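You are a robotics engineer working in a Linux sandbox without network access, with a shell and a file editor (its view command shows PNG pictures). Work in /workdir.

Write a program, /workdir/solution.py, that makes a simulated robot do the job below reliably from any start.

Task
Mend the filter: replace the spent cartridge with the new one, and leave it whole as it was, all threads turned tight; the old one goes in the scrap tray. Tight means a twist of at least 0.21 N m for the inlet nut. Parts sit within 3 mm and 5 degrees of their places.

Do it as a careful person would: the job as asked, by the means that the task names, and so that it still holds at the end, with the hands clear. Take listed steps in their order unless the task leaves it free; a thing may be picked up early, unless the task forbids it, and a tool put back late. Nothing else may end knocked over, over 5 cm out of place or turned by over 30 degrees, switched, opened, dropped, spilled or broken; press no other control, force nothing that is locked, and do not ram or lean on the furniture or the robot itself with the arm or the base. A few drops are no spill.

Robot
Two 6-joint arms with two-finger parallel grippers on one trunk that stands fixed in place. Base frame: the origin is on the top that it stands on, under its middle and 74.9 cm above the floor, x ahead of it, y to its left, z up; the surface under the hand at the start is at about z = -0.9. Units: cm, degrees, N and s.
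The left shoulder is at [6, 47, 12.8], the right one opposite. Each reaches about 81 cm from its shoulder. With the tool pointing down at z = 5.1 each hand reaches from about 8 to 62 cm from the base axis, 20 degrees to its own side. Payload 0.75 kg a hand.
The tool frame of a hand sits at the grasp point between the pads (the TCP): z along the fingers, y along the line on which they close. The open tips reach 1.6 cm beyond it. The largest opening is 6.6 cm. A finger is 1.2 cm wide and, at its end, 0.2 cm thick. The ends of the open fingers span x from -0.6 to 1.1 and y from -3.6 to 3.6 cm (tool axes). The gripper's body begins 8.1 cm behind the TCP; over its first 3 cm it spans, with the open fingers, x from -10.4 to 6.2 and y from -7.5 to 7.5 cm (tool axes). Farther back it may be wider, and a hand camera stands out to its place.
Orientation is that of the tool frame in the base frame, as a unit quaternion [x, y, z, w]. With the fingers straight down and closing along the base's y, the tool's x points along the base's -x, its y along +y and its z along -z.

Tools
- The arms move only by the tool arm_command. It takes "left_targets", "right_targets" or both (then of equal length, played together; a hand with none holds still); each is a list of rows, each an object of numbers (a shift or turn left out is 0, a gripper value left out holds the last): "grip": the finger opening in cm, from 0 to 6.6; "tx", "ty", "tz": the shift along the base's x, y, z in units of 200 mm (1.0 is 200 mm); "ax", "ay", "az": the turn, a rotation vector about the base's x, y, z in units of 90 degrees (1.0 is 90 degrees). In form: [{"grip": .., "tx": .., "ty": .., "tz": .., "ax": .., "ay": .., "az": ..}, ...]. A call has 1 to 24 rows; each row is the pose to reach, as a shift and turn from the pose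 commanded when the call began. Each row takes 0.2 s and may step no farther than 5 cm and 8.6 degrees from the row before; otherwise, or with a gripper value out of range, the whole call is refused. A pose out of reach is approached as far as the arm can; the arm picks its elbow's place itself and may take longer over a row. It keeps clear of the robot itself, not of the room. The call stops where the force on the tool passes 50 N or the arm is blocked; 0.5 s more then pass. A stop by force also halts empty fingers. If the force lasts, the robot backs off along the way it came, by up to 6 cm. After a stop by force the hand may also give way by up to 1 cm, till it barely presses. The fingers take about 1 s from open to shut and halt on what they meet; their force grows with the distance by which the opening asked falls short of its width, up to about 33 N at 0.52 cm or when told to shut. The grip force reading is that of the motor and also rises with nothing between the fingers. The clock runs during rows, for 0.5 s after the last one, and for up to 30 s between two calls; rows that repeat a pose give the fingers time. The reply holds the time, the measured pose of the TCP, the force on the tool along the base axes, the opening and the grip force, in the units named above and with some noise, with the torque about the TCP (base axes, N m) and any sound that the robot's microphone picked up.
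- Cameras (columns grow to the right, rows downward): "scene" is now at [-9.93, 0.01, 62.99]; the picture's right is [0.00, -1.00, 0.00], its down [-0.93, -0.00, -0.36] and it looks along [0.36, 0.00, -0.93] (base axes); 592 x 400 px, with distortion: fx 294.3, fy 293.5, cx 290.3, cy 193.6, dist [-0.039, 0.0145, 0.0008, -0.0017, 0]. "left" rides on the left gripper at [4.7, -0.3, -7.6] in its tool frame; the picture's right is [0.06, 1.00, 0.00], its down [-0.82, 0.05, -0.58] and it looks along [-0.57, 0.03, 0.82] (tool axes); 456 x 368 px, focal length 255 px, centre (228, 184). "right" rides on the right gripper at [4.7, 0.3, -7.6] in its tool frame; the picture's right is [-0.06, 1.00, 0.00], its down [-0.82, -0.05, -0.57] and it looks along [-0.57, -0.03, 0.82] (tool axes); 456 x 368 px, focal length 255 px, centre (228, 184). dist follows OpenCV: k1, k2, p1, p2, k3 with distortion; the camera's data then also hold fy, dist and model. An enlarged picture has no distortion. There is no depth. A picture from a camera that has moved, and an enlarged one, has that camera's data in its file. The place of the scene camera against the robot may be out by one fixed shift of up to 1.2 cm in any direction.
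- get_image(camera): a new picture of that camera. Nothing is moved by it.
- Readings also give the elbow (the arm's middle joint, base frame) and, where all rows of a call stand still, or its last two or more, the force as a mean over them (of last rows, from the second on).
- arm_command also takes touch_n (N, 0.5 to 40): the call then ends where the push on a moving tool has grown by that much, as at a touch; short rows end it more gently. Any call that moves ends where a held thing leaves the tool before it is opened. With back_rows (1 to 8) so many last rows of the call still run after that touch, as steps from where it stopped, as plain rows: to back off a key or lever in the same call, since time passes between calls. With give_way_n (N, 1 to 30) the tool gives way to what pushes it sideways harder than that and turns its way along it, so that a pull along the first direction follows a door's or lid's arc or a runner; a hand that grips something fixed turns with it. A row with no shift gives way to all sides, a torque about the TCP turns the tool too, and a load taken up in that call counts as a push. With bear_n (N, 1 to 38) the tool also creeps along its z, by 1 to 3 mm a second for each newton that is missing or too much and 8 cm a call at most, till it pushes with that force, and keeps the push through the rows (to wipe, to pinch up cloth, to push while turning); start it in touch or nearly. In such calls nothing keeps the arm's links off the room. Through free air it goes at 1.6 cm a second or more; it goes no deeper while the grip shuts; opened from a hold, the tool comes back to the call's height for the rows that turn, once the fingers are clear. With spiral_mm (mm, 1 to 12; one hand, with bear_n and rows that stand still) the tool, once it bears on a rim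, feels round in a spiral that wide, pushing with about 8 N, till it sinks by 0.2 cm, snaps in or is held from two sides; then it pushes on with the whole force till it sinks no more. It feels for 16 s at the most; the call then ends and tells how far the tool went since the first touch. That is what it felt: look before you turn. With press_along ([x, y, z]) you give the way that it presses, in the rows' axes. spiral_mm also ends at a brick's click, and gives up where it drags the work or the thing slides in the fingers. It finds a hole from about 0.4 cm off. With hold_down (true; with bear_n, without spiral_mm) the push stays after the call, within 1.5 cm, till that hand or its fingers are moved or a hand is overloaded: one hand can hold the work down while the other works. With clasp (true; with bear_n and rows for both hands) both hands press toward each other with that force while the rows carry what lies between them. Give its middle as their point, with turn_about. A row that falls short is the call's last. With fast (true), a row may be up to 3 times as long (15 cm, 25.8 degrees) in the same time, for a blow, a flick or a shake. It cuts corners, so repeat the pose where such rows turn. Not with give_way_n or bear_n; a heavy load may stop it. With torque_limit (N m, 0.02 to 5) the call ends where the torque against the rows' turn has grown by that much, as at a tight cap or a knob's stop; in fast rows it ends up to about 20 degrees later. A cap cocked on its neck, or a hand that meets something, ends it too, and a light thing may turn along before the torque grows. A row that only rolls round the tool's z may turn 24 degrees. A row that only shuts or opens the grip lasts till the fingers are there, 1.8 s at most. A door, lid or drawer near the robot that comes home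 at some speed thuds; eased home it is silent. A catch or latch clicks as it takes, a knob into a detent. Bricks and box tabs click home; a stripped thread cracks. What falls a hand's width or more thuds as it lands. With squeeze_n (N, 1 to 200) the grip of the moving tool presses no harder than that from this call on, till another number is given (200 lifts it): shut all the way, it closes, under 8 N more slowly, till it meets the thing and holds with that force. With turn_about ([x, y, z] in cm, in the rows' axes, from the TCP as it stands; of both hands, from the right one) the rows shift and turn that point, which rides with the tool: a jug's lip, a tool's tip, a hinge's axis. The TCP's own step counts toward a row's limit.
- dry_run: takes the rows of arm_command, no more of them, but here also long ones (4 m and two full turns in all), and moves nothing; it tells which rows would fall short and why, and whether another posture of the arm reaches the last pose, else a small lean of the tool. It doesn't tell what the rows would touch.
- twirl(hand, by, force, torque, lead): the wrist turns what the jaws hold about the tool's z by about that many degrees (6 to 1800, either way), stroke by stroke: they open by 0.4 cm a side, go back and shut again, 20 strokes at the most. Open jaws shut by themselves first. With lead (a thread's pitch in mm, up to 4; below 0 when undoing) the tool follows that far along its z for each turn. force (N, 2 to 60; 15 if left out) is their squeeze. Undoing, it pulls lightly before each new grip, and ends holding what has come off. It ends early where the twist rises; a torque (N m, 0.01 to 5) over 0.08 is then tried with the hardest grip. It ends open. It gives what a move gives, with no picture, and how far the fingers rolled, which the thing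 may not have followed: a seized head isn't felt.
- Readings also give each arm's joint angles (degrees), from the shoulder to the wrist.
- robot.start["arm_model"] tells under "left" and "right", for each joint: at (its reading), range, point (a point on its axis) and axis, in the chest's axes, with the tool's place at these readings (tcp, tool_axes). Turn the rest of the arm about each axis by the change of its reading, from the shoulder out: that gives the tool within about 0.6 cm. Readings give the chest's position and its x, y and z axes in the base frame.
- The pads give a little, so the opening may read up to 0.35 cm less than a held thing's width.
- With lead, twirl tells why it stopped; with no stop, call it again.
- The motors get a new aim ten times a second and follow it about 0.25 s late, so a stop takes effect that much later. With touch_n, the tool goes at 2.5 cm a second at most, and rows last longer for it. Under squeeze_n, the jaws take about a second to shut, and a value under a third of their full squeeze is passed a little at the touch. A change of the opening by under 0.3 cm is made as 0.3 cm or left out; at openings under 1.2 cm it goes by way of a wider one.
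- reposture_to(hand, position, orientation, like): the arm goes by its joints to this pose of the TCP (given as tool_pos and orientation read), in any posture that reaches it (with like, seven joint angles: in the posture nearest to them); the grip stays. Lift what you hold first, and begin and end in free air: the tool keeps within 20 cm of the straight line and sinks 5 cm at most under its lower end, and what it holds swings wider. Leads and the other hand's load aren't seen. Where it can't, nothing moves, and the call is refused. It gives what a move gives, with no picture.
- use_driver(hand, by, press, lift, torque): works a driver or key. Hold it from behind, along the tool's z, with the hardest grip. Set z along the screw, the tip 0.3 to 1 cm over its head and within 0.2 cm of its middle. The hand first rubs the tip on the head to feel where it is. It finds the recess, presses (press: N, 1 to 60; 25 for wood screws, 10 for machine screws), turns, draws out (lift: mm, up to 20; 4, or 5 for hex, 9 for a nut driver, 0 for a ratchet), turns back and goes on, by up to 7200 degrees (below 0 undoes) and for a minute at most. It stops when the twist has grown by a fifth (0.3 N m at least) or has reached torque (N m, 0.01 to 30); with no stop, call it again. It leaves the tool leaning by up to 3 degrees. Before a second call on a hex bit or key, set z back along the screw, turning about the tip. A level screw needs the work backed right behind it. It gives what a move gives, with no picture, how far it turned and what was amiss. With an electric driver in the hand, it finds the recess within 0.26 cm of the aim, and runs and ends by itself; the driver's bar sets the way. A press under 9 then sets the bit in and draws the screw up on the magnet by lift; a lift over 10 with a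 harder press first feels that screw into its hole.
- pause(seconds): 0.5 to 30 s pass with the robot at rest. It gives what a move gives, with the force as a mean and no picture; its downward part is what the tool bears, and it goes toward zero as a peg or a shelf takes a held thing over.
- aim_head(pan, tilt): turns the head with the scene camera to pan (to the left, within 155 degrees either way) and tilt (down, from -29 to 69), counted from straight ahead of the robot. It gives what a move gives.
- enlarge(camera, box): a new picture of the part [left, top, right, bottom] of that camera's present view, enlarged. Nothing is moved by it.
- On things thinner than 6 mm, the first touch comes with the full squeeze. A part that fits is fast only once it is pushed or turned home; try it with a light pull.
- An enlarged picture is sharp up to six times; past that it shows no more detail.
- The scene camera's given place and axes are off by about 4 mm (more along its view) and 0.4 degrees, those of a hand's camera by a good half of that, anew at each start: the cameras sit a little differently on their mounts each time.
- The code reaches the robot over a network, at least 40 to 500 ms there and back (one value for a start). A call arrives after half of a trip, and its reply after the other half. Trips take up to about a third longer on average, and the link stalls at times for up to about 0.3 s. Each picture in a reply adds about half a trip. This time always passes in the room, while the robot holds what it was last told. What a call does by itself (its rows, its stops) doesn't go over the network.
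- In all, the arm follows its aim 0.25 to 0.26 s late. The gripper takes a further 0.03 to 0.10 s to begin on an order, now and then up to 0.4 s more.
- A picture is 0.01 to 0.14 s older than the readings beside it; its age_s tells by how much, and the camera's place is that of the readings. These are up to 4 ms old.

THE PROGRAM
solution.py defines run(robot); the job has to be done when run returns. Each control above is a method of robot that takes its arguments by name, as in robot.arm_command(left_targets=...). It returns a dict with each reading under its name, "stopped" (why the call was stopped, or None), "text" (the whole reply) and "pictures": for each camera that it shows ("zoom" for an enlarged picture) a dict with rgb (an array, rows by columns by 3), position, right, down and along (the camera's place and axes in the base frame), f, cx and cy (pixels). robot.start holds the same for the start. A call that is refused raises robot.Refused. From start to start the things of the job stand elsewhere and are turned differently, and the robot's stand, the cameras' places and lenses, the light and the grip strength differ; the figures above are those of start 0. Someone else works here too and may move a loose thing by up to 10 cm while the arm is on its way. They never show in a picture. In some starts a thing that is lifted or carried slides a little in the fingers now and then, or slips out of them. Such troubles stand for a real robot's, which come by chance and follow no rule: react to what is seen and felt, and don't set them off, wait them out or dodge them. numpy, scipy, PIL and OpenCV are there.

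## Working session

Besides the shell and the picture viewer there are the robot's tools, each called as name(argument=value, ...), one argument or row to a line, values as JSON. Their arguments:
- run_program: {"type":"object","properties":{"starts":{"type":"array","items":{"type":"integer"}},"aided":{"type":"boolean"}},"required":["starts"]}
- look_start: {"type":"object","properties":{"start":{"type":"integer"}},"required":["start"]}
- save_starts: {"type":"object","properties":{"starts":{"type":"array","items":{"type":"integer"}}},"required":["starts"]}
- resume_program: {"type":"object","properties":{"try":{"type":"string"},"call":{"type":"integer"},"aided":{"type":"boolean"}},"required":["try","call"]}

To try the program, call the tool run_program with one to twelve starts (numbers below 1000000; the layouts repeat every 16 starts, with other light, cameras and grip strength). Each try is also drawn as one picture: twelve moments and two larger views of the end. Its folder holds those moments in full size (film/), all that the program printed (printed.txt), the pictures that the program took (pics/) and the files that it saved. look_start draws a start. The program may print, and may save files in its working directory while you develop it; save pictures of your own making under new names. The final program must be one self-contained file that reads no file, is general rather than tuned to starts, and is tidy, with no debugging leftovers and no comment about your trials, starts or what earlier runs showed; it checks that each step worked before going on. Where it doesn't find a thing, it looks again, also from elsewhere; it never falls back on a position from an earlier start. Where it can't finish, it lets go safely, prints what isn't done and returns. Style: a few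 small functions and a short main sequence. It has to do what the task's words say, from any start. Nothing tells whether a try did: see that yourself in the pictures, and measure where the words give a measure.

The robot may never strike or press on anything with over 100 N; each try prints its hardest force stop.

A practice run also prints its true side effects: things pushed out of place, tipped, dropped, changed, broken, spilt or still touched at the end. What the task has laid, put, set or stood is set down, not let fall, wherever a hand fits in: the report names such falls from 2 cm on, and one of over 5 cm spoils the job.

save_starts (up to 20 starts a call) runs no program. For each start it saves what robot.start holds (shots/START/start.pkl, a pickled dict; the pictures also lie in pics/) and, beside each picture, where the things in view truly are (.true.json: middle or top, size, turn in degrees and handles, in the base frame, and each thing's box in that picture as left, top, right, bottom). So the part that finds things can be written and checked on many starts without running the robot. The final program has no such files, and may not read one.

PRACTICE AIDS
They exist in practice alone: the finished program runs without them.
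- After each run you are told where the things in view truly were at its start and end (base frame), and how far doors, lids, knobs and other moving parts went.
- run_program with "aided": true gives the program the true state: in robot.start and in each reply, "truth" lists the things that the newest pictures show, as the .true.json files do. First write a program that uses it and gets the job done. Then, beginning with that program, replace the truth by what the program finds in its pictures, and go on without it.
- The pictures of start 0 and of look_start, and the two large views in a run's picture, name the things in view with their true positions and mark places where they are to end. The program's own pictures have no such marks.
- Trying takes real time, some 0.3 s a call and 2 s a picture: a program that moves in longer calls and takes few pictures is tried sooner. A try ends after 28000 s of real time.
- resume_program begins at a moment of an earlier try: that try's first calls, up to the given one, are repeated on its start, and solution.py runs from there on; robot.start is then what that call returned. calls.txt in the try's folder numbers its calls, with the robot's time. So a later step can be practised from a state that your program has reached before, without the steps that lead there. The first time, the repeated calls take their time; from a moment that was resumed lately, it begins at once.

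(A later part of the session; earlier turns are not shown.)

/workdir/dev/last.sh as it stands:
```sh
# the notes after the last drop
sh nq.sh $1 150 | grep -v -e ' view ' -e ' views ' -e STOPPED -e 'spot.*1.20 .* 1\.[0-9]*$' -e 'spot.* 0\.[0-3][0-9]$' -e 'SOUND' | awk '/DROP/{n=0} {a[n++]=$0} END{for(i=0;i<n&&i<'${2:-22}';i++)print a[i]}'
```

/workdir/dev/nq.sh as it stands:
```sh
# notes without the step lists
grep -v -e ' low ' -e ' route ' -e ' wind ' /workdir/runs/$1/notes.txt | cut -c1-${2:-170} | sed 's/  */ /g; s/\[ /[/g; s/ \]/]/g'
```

run_program(
  starts=[268,272,276,281,282,283,284,285,286,287],
  aided=true,
)

```text
start 268: the program ran to its end; ended at 1564 s after 862 calls; force stops 0; side effects: none; picture: runs/064_start268/film.png
truly, at the start (base frame, cm): new cartridge middle [-4.9, -14.2, 0.9], turned 50.0 degrees; filter housing middle [5.1, 9.0, 7.7], turned -93.0 degrees; inlet nut middle [5.1, 9.0, 13.5], turned -93.0 degrees; scrap top [0.4, -25.8, -0.5], turned -93.0 degrees; leaflet middle [24.5, 9.2, 12.8], turned -102.0 degrees; scrap tray middle [0.4, -25.8, 0.8], turned -93.0 degrees
truly, at the end (base frame, cm): filter housing middle [5.2, 9.0, 7.7], turned -95.0 degrees; inlet nut middle [5.1, 9.0, 13.5], turned -53.0 degrees; spent cartridge middle [0.6, -25.7, 1.3], turned -124.0 degrees; scrap top [0.4, -25.8, -0.5], turned -93.0 degrees; leaflet middle [24.5, 9.2, 12.8], turned -102.0 degrees
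The filter is mended.

start 272: the program ran to its end; ended at 1110 s after 683 calls; force stops 0; side effects: none; picture: runs/064_start272/film.png
truly, at the start (base frame, cm): new cartridge middle [9.6, -3.0, 0.9], turned 155.0 degrees; filter housing middle [9.9, 11.0, 7.5], turned -100.0 degrees; inlet nut middle [9.9, 11.0, 13.3], turned -94.0 degrees; scrap top [1.1, -23.0, -0.5], turned -100.0 degrees
truly, at the end (base frame, cm): filter housing middle [9.9, 11.0, 7.5], turned -105.0 degrees; inlet nut middle [9.9, 11.0, 13.2], turned 96.0 degrees; spent cartridge middle [0.8, -23.1, 1.3], turned -129.0 degrees; scrap top [1.1, -23.0, -0.5], turned -100.0 degrees
drop housing; The filter is mended.

start 276: the program ran to its end; ended at 1188 s after 702 calls; force stops 0; side effects: none; picture: runs/064_start276/film.png
truly, at the start (base frame, cm): new cartridge middle [8.3, -9.4, 1.8], turned 59.0 degrees; filter housing middle [10.7, 9.0, 8.7], turned -96.0 degrees; inlet nut middle [10.7, 9.0, 14.9], turned -139.0 degrees; scrap top [4.3, -25.5, 0.4], turned -96.0 degrees; leaflet middle [35.3, -0.8, 13.3], turned -84.0 degrees; scrap tray middle [4.3, -25.5, 1.8], turned -96.0 degrees
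truly, at the end (base frame, cm): filter housing middle [10.7, 9.0, 8.7], turned -21.0 degrees; inlet nut middle [10.7, 9.0, 14.6], turned 122.0 degrees; spent cartridge middle [4.4, -25.1, 2.2], turned 49.0 degrees; scrap top [4.2, -25.5, 0.4], turned -95.0 degrees; scrap tray middle [4.2, -25.5, 1.8], turned -95.0 degrees
drop spent cartridge; drop spent cartridge; The filter is mended.

start 281: the program ran to its end; ended at 1216 s after 675 calls; force stops 0; side effects: none; picture: runs/064_start281/film.png
truly, at the start (base frame, cm): new cartridge middle [5.6, -9.0, 0.9], turned -131.0 degrees; filter housing middle [8.6, 4.4, 7.5], turned -93.0 degrees; inlet nut middle [8.6, 4.4, 13.3], turned 14.0 degrees; scrap top [1.7, -23.3, -0.5], turned -102.0 degrees; leaflet middle [24.5, -1.5, 11.6], turned -100.0 degrees; scrap tray middle [1.7, -23.3, 0.7], turned -102.0 degrees
truly, at the end (base frame, cm): filter housing middle [8.6, 4.5, 7.5], turned -116.0 degrees; inlet nut middle [8.6, 4.4, 13.2], turned -151.0 degrees; spent cartridge middle [1.6, -22.5, 1.3], turned -29.0 degrees; scrap top [1.7, -23.2, -0.5], turned -102.0 degrees
drop inlet nut; The filter is mended.

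start 282: the program ran to its end; ended at 1431 s after 932 calls; force stops 0; side effects: none; picture: runs/064_start282/film.png
truly, at the start (base frame, cm): new cartridge middle [11.0, 4.1, 1.1], turned 127.0 degrees; filter housing middle [20.3, 10.6, 7.7], turned -96.0 degrees; inlet nut middle [20.3, 10.6, 13.4], turned 51.0 degrees; scrap top [7.6, -17.1, -0.2], turned 76.0 degrees; leaflet middle [39.9, -4.1, 12.5], turned -98.0 degrees
truly, at the end (base frame, cm): filter housing middle [20.3, 10.6, 7.7], turned -40.0 degrees; inlet nut middle [20.3, 10.6, 13.3], turned -132.0 degrees; spent cartridge middle [7.5, -16.8, 1.5], turned -115.0 degrees; scrap top [7.8, -16.8, -0.2], turned 76.0 degrees
drop housing; drop inlet nut; The filter is mended.

start 283: the program ran to its end; ended at 1456 s after 793 calls; force stops 0; side effects: none; picture: runs/064_start283/film.png
truly, at the start (base frame, cm): new cartridge middle [15.0, -9.4, 1.2], turned 27.0 degrees; filter housing middle [11.9, 10.8, 7.9], turned -85.0 degrees; inlet nut middle [11.9, 10.8, 13.8], turned 128.0 degrees; scrap top [12.2, -24.3, -0.2], turned -85.0 degrees; leaflet middle [35.8, 9.7, 12.8], turned -75.0 degrees; scrap tray middle [12.2, -24.3, 1.1], turned -85.0 degrees
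truly, at the end (base frame, cm): filter housing middle [12.0, 10.8, 7.9], turned -51.0 degrees; inlet nut middle [11.9, 10.8, 13.7], turned 157.0 degrees; spent cartridge middle [11.5, -24.9, 1.6], turned 117.0 degrees; scrap top [12.2, -24.5, -0.2], turned -85.0 degrees; scrap tray middle [12.2, -24.5, 1.1], turned -85.0 degrees; leaflet middle [35.8, 9.7, 12.8], turned -75.0 degrees
drop spent cartridge; drop spent cartridge; drop housing; The filter is mended.

start 284: the program ran to its end; ended at 651 s after 415 calls; force stops 0; side effects: none; picture: runs/064_start284/film.png
truly, at the start (base frame, cm): new cartridge middle [-4.9, -14.2, 0.9], turned 50.0 degrees; filter housing middle [5.1, 9.0, 7.7], turned -93.0 degrees; inlet nut middle [5.1, 9.0, 13.5], turned -93.0 degrees; scrap top [0.4, -25.8, -0.5], turned -93.0 degrees; leaflet middle [24.5, 9.2, 12.8], turned -102.0 degrees; scrap tray middle [0.4, -25.8, 0.8], turned -93.0 degrees
truly, at the end (base frame, cm): outlet screen middle [5.2, 9.0, 3.6], turned -86.0 degrees; new cartridge middle [16.7, 31.4, 1.2], turned 143.0 degrees; mineral bead cup middle [-9.8, 25.9, 0.0], turned -144.0 degrees; sediment pad middle [-9.8, 25.9, 1.6], turned -144.0 degrees; inlet screen middle [-9.8, 25.9, 2.6], turned -144.0 degrees; filter housing middle [-9.6, 14.0, 3.7], turned -133.0 degrees; inlet nut middle [0.2, 24.0, 0.3], turned 145.0 degrees; spent cartridge middle [0.7, -25.4, 1.3], turned -125.0 degrees; scrap top [0.4, -25.6, -0.5], turned -93.0 degrees; leaflet middle [24.6, 9.2, 12.8], turned -102.0 degrees
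drop new cartridge; Stopped, as no hand can get at the new cartridge. Not done: new cartridge fitted to the filter; pile of rings fitted to the filter; housing fitted to the filter; inlet nut fitted to the filter.

start 285: the program ran to its end; ended at 966 s after 574 calls; force stops 0; side effects: none; picture: runs/064_start285/film.png
truly, at the start (base frame, cm): new cartridge middle [21.3, -5.0, 1.2], turned -69.0 degrees; filter housing middle [13.2, 5.4, 7.8], turned -102.0 degrees; inlet nut middle [13.2, 5.4, 13.5], turned -5.0 degrees; scrap top [2.9, -28.1, -0.1], turned -102.0 degrees; leaflet middle [45.1, -2.5, 12.3], turned -102.0 degrees; scrap tray middle [2.9, -28.1, 1.2], turned -102.0 degrees
truly, at the end (base frame, cm): filter housing middle [13.2, 5.4, 7.8], turned -118.0 degrees; inlet nut middle [13.2, 5.4, 13.5], turned -23.0 degrees; spent cartridge middle [2.7, -28.3, 1.6], turned -85.0 degrees; scrap top [2.9, -28.1, -0.1], turned -102.0 degrees; scrap tray middle [2.9, -28.1, 1.2], turned -102.0 degrees
The filter is mended.

start 286: the program ran to its end; ended at 1004 s after 635 calls; force stops 0; side effects: none; picture: runs/064_start286/film.png
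truly, at the start (base frame, cm): new cartridge middle [18.6, 11.9, 1.0], turned 135.0 degrees; filter housing middle [12.1, -9.1, 7.7], turned 102.0 degrees; inlet nut middle [12.1, -9.1, 13.6], turned 7.0 degrees; scrap top [8.0, 25.8, -0.4], turned 102.0 degrees; scrap tray middle [8.0, 25.8, 1.0], turned 102.0 degrees
truly, at the end (base frame, cm): filter housing middle [12.2, -9.0, 7.7], turned -67.0 degrees; inlet nut middle [12.1, -9.1, 13.5], turned -40.0 degrees; spent cartridge middle [7.3, 25.0, 1.4], turned 58.0 degrees; scrap top [8.0, 25.8, -0.4], turned 102.0 degrees; scrap tray middle [8.0, 25.8, 1.0], turned 102.0 degrees
drop inlet nut; The filter is mended.

start 287: the program ran to its end; ended at 1049 s after 657 calls; force stops 0; side effects: none; picture: runs/064_start287/film.png
truly, at the start (base frame, cm): new cartridge middle [24.9, 11.4, 1.3], turned 72.0 degrees; filter housing middle [14.9, 10.0, 8.0], turned -101.0 degrees; inlet nut middle [14.9, 10.0, 13.7], turned -101.0 degrees; scrap top [5.3, -23.8, -0.1], turned -101.0 degrees; leaflet middle [42.1, -2.1, 12.4], turned -114.0 degrees; scrap tray middle [5.3, -23.8, 1.2], turned -101.0 degrees
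truly, at the end (base frame, cm): outlet screen middle [14.9, 10.0, 3.9], turned -101.0 degrees; filter housing middle [14.9, 10.0, 8.0], turned -104.0 degrees; inlet nut middle [14.9, 10.0, 13.7], turned -70.0 degrees; spent cartridge middle [4.6, -24.0, 1.7], turned -68.0 degrees; scrap top [5.3, -23.8, -0.1], turned -101.0 degrees; scrap tray middle [5.3, -23.8, 1.2], turned -101.0 degrees
drop spent cartridge; drop spent cartridge; drop spent cartridge; The filter is mended.
```

```bash
cd /workdir/dev; ls; cat final.sh; wc -l *.py | tail -30; sh last.sh 064_start284 60
```

```text
a_base.py
b_arm.py
brief.sh
build.sh
c_pic.py
cal.pkl
calls.py
cum.py
d_rim.py
devlog.py
e1.py
e2.py
e3.py
e4.py
e5.py
e6.py
e_scene.py
ed.py
f_room.py
fal.py
final.sh
final_v1.py
final_v2.py
fit1.py
fits.py
g_job.py
keep.py
keep1
keep2
kin.py
last.sh
lay.pkl
lay.py
lf.py
lib0.py
mast.py
mont.py
nq.sh
nv.sh
obs.pkl
off.py
old_b_arm.txt
old_g_job.txt
paper.py
proj.py
rel.py
rng.sh
sfm.py
sfm_007_start0.pkl
sfm_007_start11.pkl
sfm_007_start16.pkl
sfm_007_start2.pkl
slips.py
t1.py
t10.py
t11.py
t12.py
t13.py
t14.py
t15.py
t16.py
t17.py
t18.py
t19.py
t2.py
t20.py
t21.py
t22.py
t23.py
t24.py
t25.py
t26.py
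t27.pkl
t27.py
t28.py
t3.py
t4.py
t5.py
t6.py
t7.py
t8.py
t9.py
tr.py
x_drop.py
x_lay.py
x_nut.py
x_scene.py
x_split.py
# the finished program: the parts without the notes
cd /workdir/dev && cat a_base.py b_arm.py c_pic.py d_rim.py e_scene.py f_room.py g_job.py | grep -v '^ *note(' | python3 -c "import sys;print(sys.stdin.read().rstrip())" > ../solution.py && python3 -m py_compile ../solution.py && rm -rf ../__pycache__ && grep -c note ../solution.py; wc -l ../solution.py
    17 t14.py
    16 t15.py
    35 t16.py
    35 t17.py
    17 t18.py
     7 t19.py
    36 t2.py
    15 t20.py
    18 t21.py
    10 t22.py
    22 t23.py
    15 t24.py
    12 t25.py
    10 t26.py
    45 t27.py
    46 t28.py
    18 t3.py
    21 t4.py
    23 t5.py
    18 t6.py
    12 t7.py
    25 t8.py
    17 t9.py
    10 tr.py
    21 x_drop.py
    41 x_lay.py
    33 x_nut.py
     8 x_scene.py
    18 x_split.py
  5281 total
[390] DROP new cartridge [5.57, 9.35, 17.2]
[390] MISSED the left hand did not get there (the held thing left)
[403] spot new cartridge 11 [16.45 0.39 -0.04] [11.62 -8.34 -2.7] 0.72
[408] fallen new cartridge [16.67 30.56 1.18] [18.54 31.53 -0.97] [0.8 0.16 -0.58] 0.42
[410] fallen new cartridge [16.67 30.56 1.18] [17.96 32.39 0.94] [0.63 0.78 -0.04] 0.92
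[412] fallen new cartridge [16.67 30.56 1.18] [17.89 32.47 0.88] [0.62 0.79 -0.05] 0.94
[412] plan turn new cartridge inf 0 left [17.1 31.45 2.05 107.79 -25. 0.] [-18. -18. 2.26 -150. -25. 0.] 4.31
[415] cpu 43.13
```

```bash
cd /workdir/dev; cat a_base.py b_arm.py
```

```text
"""Replaces the spent cartridge of the filter and puts the filter together again.

The filter is a rod that carries the cartridge, a pile of three rings, the housing and the inlet nut.
All parts are round, and are found by fitting their circles to the edges in a picture.
Units: cm, degrees, N and N m, in the base frame.
"""
import cv2
import numpy as np
from scipy import ndimage
from scipy.optimize import least_squares
from scipy.spatial.transform import Rotation

UP = np.array([0.0, 0.0, 1.0])
OPEN = 6.6        # widest opening of the fingers
TIP = 1.6         # how far the fingertips reach beyond the TCP
RISE = np.eye(6)[2]           # 1 cm up, as a change of a pose
JOINTS = [0, 1, 3, 4, 5, 6]   # the joints that an arm really has


class Trouble(Exception):
    """A step that cannot be finished."""


class Missed(Trouble):
    """A step that went amiss and is worth another try."""


def turn(vector):
    """Rotation matrix of a rotation vector in degrees."""
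    return cv2.Rodrigues(np.radians(np.asarray(vector, float)))[0]


def turn_of(matrix):
    """Rotation vector in degrees of a rotation matrix."""
    return Rotation.from_matrix(matrix).as_rotvec(degrees=True)


def norm(vector):
    return np.linalg.norm(vector, axis=-1)


def spiral(number):
    """The sideways shift of a try with this number, on a spiral that begins anew after ten tries."""
    return turn(137 * number * UP) @ [0.09 * (number % 10) ** 0.5, 0, 0]


def across(axis):
    """Two unit vectors square to an axis and to each other."""
    first = np.cross(axis, [0, 1, 1])
    first /= norm(first)[..., None]
    return first, np.cross(axis, first)


# ---------------------------------------------------------------- the arms

class Arm:
    """One arm, with its joint offsets and its joint friction made up for.

    A pose is [x, y, z, roll, tilt, lean]: the true place of the TCP, the hand's turn about the
    vertical from the line shoulder-TCP, and its tilts from straight down, forward and sideways.
    """

    def __init__(self, robot, name):
        self.robot, self.name = robot, name
        model = robot.start["arm_model"][name]
        chest = np.array(robot.start["chest position"])
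        self.zero = np.array(model["at"])[JOINTS]
        self.points = np.array(model["point"])[JOINTS] + chest
        self.axes = np.array(model["axis"])[JOINTS]
        self.axes /= norm(self.axes)[:, None]
        self.tool = (np.array(model["tcp"]) + chest,
                     Rotation.from_matrix(np.array(model["tool_axes"]).T).as_matrix())
        self.shoulder = self.points[1]
        self.home = np.array([27, 42 * np.sign(self.shoulder[1]), 33, 0, 0, 0])   # out of the scene camera's way
        self.errors = np.zeros(12)    # joint offsets, then shift and turn of the camera on its mount
        self.play = np.array([0.18, 0.78, 0.45, 0.2, 0.22, 0.22])   # lag of each joint by friction
        self.bias = np.array([0, -0.9, -0.2, 0, 0, 0])   # lag of each joint by weight
        self.way = np.zeros(6)        # the way that each joint last moved
        self.caution = 0              # room that it is given on top, once it has been stopped
        self.calibrated = False
        self.load, self.held = None, None     # the part in the fingers; its top and axis in the tool's frame
        self.read(robot.start)
        self.sync()
        camera, (place, R) = Picture(robot.start["pictures"][name], self), self.reading
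        self.camera = camera, (camera.place - place) @ R, R.T @ camera.axes

    def forward(self, joints):
        """Place and axes of the tool, and the Jacobian, at these joint angles."""
        R, shift, axes, points = np.eye(3), np.zeros(3), [], []
        for axis, point, angle in zip(self.axes, self.points, joints - self.zero):
            axes.append(R @ axis)
            points.append(R @ point + shift)
            R = R @ turn(axis * angle)
            shift = points[-1] - R @ point
        place, axes = R @ self.tool[0] + shift, np.array(axes)
        return place, R @ self.tool[1], np.vstack([np.radians(np.cross(axes, place - points)).T, axes.T])

    def inverse(self, place, R, joints):
        """The joint angles, near these, that give the tool this place and these axes."""
        for _ in range(30):
            now, R_now, jacobian = self.forward(joints)
            miss = np.r_[place - now, turn_of(R @ R_now.T)]
            if np.abs(miss).max() < 1e-3:
                return joints
            step = np.linalg.lstsq(jacobian, miss, rcond=1e-4)[0]
            joints = joints + step / max(1, np.abs(step).max() / 20)
        raise Trouble(f"the {self.name} hand cannot reach {np.round(place, 1)}")

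    def correct(self, joints, place, R, offsets):
        """Where a frame on the hand truly is, from where it is read."""
        read, R_read, _ = self.forward(joints)
        true, R_true, _ = self.forward(joints + offsets)
        change = R_true @ R_read.T
        return true + change @ (place - read), change @ R

    def heading(self, place):
        return np.degrees(np.arctan2(place[..., 1] - self.shoulder[1], place[..., 0] - self.shoulder[0]))

    def axes_at(self, pose):
        angles = np.stack([self.heading(pose) + pose[..., 3], 180 - pose[..., 4], pose[..., 5]], -1)
        return Rotation.from_euler("ZYX", angles, degrees=True).as_matrix()

    def read(self, reply):
        self.reply = reply
        self.joints = np.array(reply[self.name + "_joint angles"])[JOINTS]
        self.width = reply[self.name + "_grip_width"]
        self.push, self.twist = reply[self.name + "_force"][2], reply[self.name + "_torque"][2]
        self.reading = (np.array(reply[self.name + "_tool_pos"]),
                        Rotation.from_quat(reply[self.name + "_orientation"]).as_matrix())

    def frame(self):
        """True place and axes of the tool."""
        return self.correct(self.joints, *self.reading, self.errors[:6])

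    def height(self):
        return self.frame()[0][2]

    def where(self):
        """True pose of the tool."""
        place, R = self.frame()
        a, b, c = Rotation.from_matrix(R @ turn([0, 180, 0])).as_euler("ZYX", degrees=True)
        return np.r_[place, (a - self.heading(place) + 180) % 360 - 180, -b, -c]

    def adopt(self, errors):
        self.errors = errors
        self.pose = self.where()

    def sync(self):
        """Takes the present reading as the commanded pose."""
        self.aim, self.wanted, self.pose = self.reading, self.joints, self.where()

    def send(self, joint_rows, widest=8.4, **options):
        """Commands rows of joint angles, dividing steps that are too long; False if a torque limit ends them."""
        frames = [self.aim]
        for joints in joint_rows:
            (before, R_before), (place, R, _) = frames[-1], self.forward(joints)
            shift, spin = place - before, turn_of(R @ R_before.T)
            shares = np.linspace(0, 1, int(max(norm(shift) / 4.8, norm(spin) / widest)) + 2)[1:]
            frames += [(before + share * shift, turn(share * spin) @ R_before) for share in shares]
        for first in range(1, len(frames), 24):
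            steps = [np.r_[(place - self.aim[0]) / 20, turn_of(R @ self.aim[1].T) / 90]
                     for place, R in frames[first:first + 24]]
            rows = [dict(zip(("tx", "ty", "tz", "ax", "ay", "az"), step.tolist())) for step in steps]
            self.read(self.robot.arm_command(**{self.name + "_targets": rows}, **options))
            self.aim = frames[first + len(rows) - 1]
            stop = self.reply["stopped"] or "out of reach" in self.reply["text"] and "out of reach"
            if stop:
                self.sync()
                if "torque" in stop:
                    return False
                self.caution += 0 if "held thing" in stop else 0.6
                raise Missed(f"the {self.name} hand did not get there ({stop})")
        return True

    def joints_for(self, pose):
        offsets = self.errors[:6]
        return self.inverse(pose[:3], self.axes_at(pose), self.wanted + offsets) - offsets

    def learn(self):
        """Updates the lags from how far the arm came to rest from where it should, in free air."""
        lag = np.clip(self.wanted - self.inverse(*self.reading, self.joints), -1.5, 1.5)
        self.bias = np.clip(self.bias + 0.5 * lag, -3, 3)
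        self.play = np.clip(self.play + 0.15 * lag * self.way, 0.1, 1.6)

    def move(self, *poses, step=2.0, free=True):
        """Goes along straight lines through the poses, leading each joint by its friction."""
        rows = []
        for pose in between([self.pose, *poses], step):
            joints = self.joints_for(pose)
            self.way = np.clip(self.way + (joints - self.wanted) / 0.12, -1, 1)
            self.wanted, self.pose = joints, pose
            rows.append(joints + self.bias + self.way * self.play)
        self.send(rows)
        if free:
            self.learn()

    def settle(self, within=0.06, tries=8):
        """Comes at the pose anew, as from above, until the tool rests this close to it or on something."""
        lower = self.joints_for(self.pose - RISE) - self.wanted
        for _ in range(tries):
            miss = self.frame()[0] - self.pose[:3]
            if norm(miss[:2]) < within and abs(miss[2]) < 2.5 * within or self.push > 13:
                return
            self.way = np.where(lower < 0, -1.0, 1.0)
            end = self.wanted + self.bias + self.way * self.play
            back = [2 * self.play + 0.6] * 2 + [0.7, 0.35, 0]
            self.send([end - self.way * amount for amount in back])
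            self.learn()

    def ease(self):
        """Stops pushing or pulling on what holds the hand back."""
        self.pose = np.r_[self.pose[:2], self.height(), self.pose[3:]]
        self.wanted = self.joints_for(self.pose)
        self.send([self.wanted + self.bias + self.way * self.play])

    def lower(self, height, step=0.3):
        """Goes down toward this height in short steps; tells whether it came to rest on something."""
        felt = [(self.push, self.height() - self.pose[2])]
        while self.pose[2] > height:
            self.move(self.pose - step * RISE, free=False)
            felt.append((self.push, self.height() - self.pose[2]))
            push, lag = felt[-1] - np.maximum(np.min(felt[-4:], 0), [-np.inf, -0.2])
            note("low", *felt[-1], norm((self.where() - self.pose)[:2]))
            if lag > 0.4 or (lag > 0.08 and push > 6):
                self.ease()
                return True
        return False

    def draw_up(self, height):
        """Raises the fingertips to this height, if they are lower."""
        if self.pose[2] < height + TIP:
            self.move(self.pose + (height + TIP - self.pose[2]) * RISE, step=1.5)

    def pull(self):
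        """Pulls up lightly; tells whether what the fingers hold came along."""
        height = self.height()
        for _ in range(4):
            self.move(self.pose + 0.2 * RISE, free=False)
            note("low", self.push, self.height() - height)
            if self.push < -13 and self.height() < height + 0.08:
                break
        return self.height() > height + 0.35

    def roll(self, to, pace=15, **options):
        """Turns the last joint alone; tells whether it got there."""
        step = np.zeros(6)
        step[5] = (self.pose[3] - to) * np.sign(self.axes[5] @ self.tool[1][:, 2])
        base = self.inverse(*self.aim, self.wanted)
        count = int(abs(step[5]) / pace) + 1
        self.wanted, self.pose = self.wanted + step, np.r_[self.pose[:3], to, self.pose[4:]]
        return self.send([base + step * (i + 1) / count for i in range(count)], 24, **options)

    def grip(self, width):
        self.read(self.robot.arm_command(**{self.name + "_targets": [{"grip": float(min(width, OPEN))}]}))

    def held_top(self):
        place, R = self.frame()
        return place + R @ self.held[0]

    def pose_for(self, top, roll):
        """The pose in which the held part stands upright with its top here."""
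        offset, axis = self.held
        pose = np.r_[top, roll, np.degrees([np.arcsin(-axis[0]), np.arctan2(-axis[1], -axis[2])])]
        return np.r_[top - self.axes_at(pose) @ offset, pose[3:]]

    def snap(self, points, radius):
        """A picture of the hand camera, enlarged on balls round the points."""
        (camera, offset, axes), (place, R) = self.camera, self.frame()
        camera.place, camera.axes = place + R @ offset, R @ axes
        return camera.enlarge(self.robot, points, radius)

    def start_out(self):
        """Takes the hand from wherever it is to its home, in the usual posture."""
        inward, height = (self.shoulder - self.pose[:3])[:2], max(self.pose[2], min(self.pose[2] + 4, self.home[2]))
        self.move(np.r_[self.pose[:2] + 5 * inward / norm(inward), height, self.pose[3:]], self.home, step=3)
        pose, R = self.home, self.axes_at(self.home)
        self.read(self.robot.reposture_to(
            hand=self.name, position=pose[:3].tolist(), orientation=Rotation.from_matrix(R).as_quat().tolist(),
            like=self.reply[self.name + "_joint angles"]))
        self.sync()
        self.aim, self.way = (pose[:3], R), np.zeros(6)


def between(poses, step):
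    """Poses along straight lines, at most a step or 5 degrees apart, slowing down at the end."""
    out = []
    for a, b in zip(poses, poses[1:]):
        a, b = np.asarray(a, float), np.asarray(b, float)
        angle = norm(b[3:] - a[3:]) + 3 * norm(b[:2] - a[:2]) * 0.6
        count = int(max(norm(b[:3] - a[:3]) / step, angle / 6)) + 1
        out += [a + (b - a) * i / count for i in range(1, count + 1)]
    before = out[-2] if len(out) > 1 else np.asarray(poses[0], float)
    return out[:-1] + [before + (out[-1] - before) * part for part in (0.6, 0.87, 1)]
```

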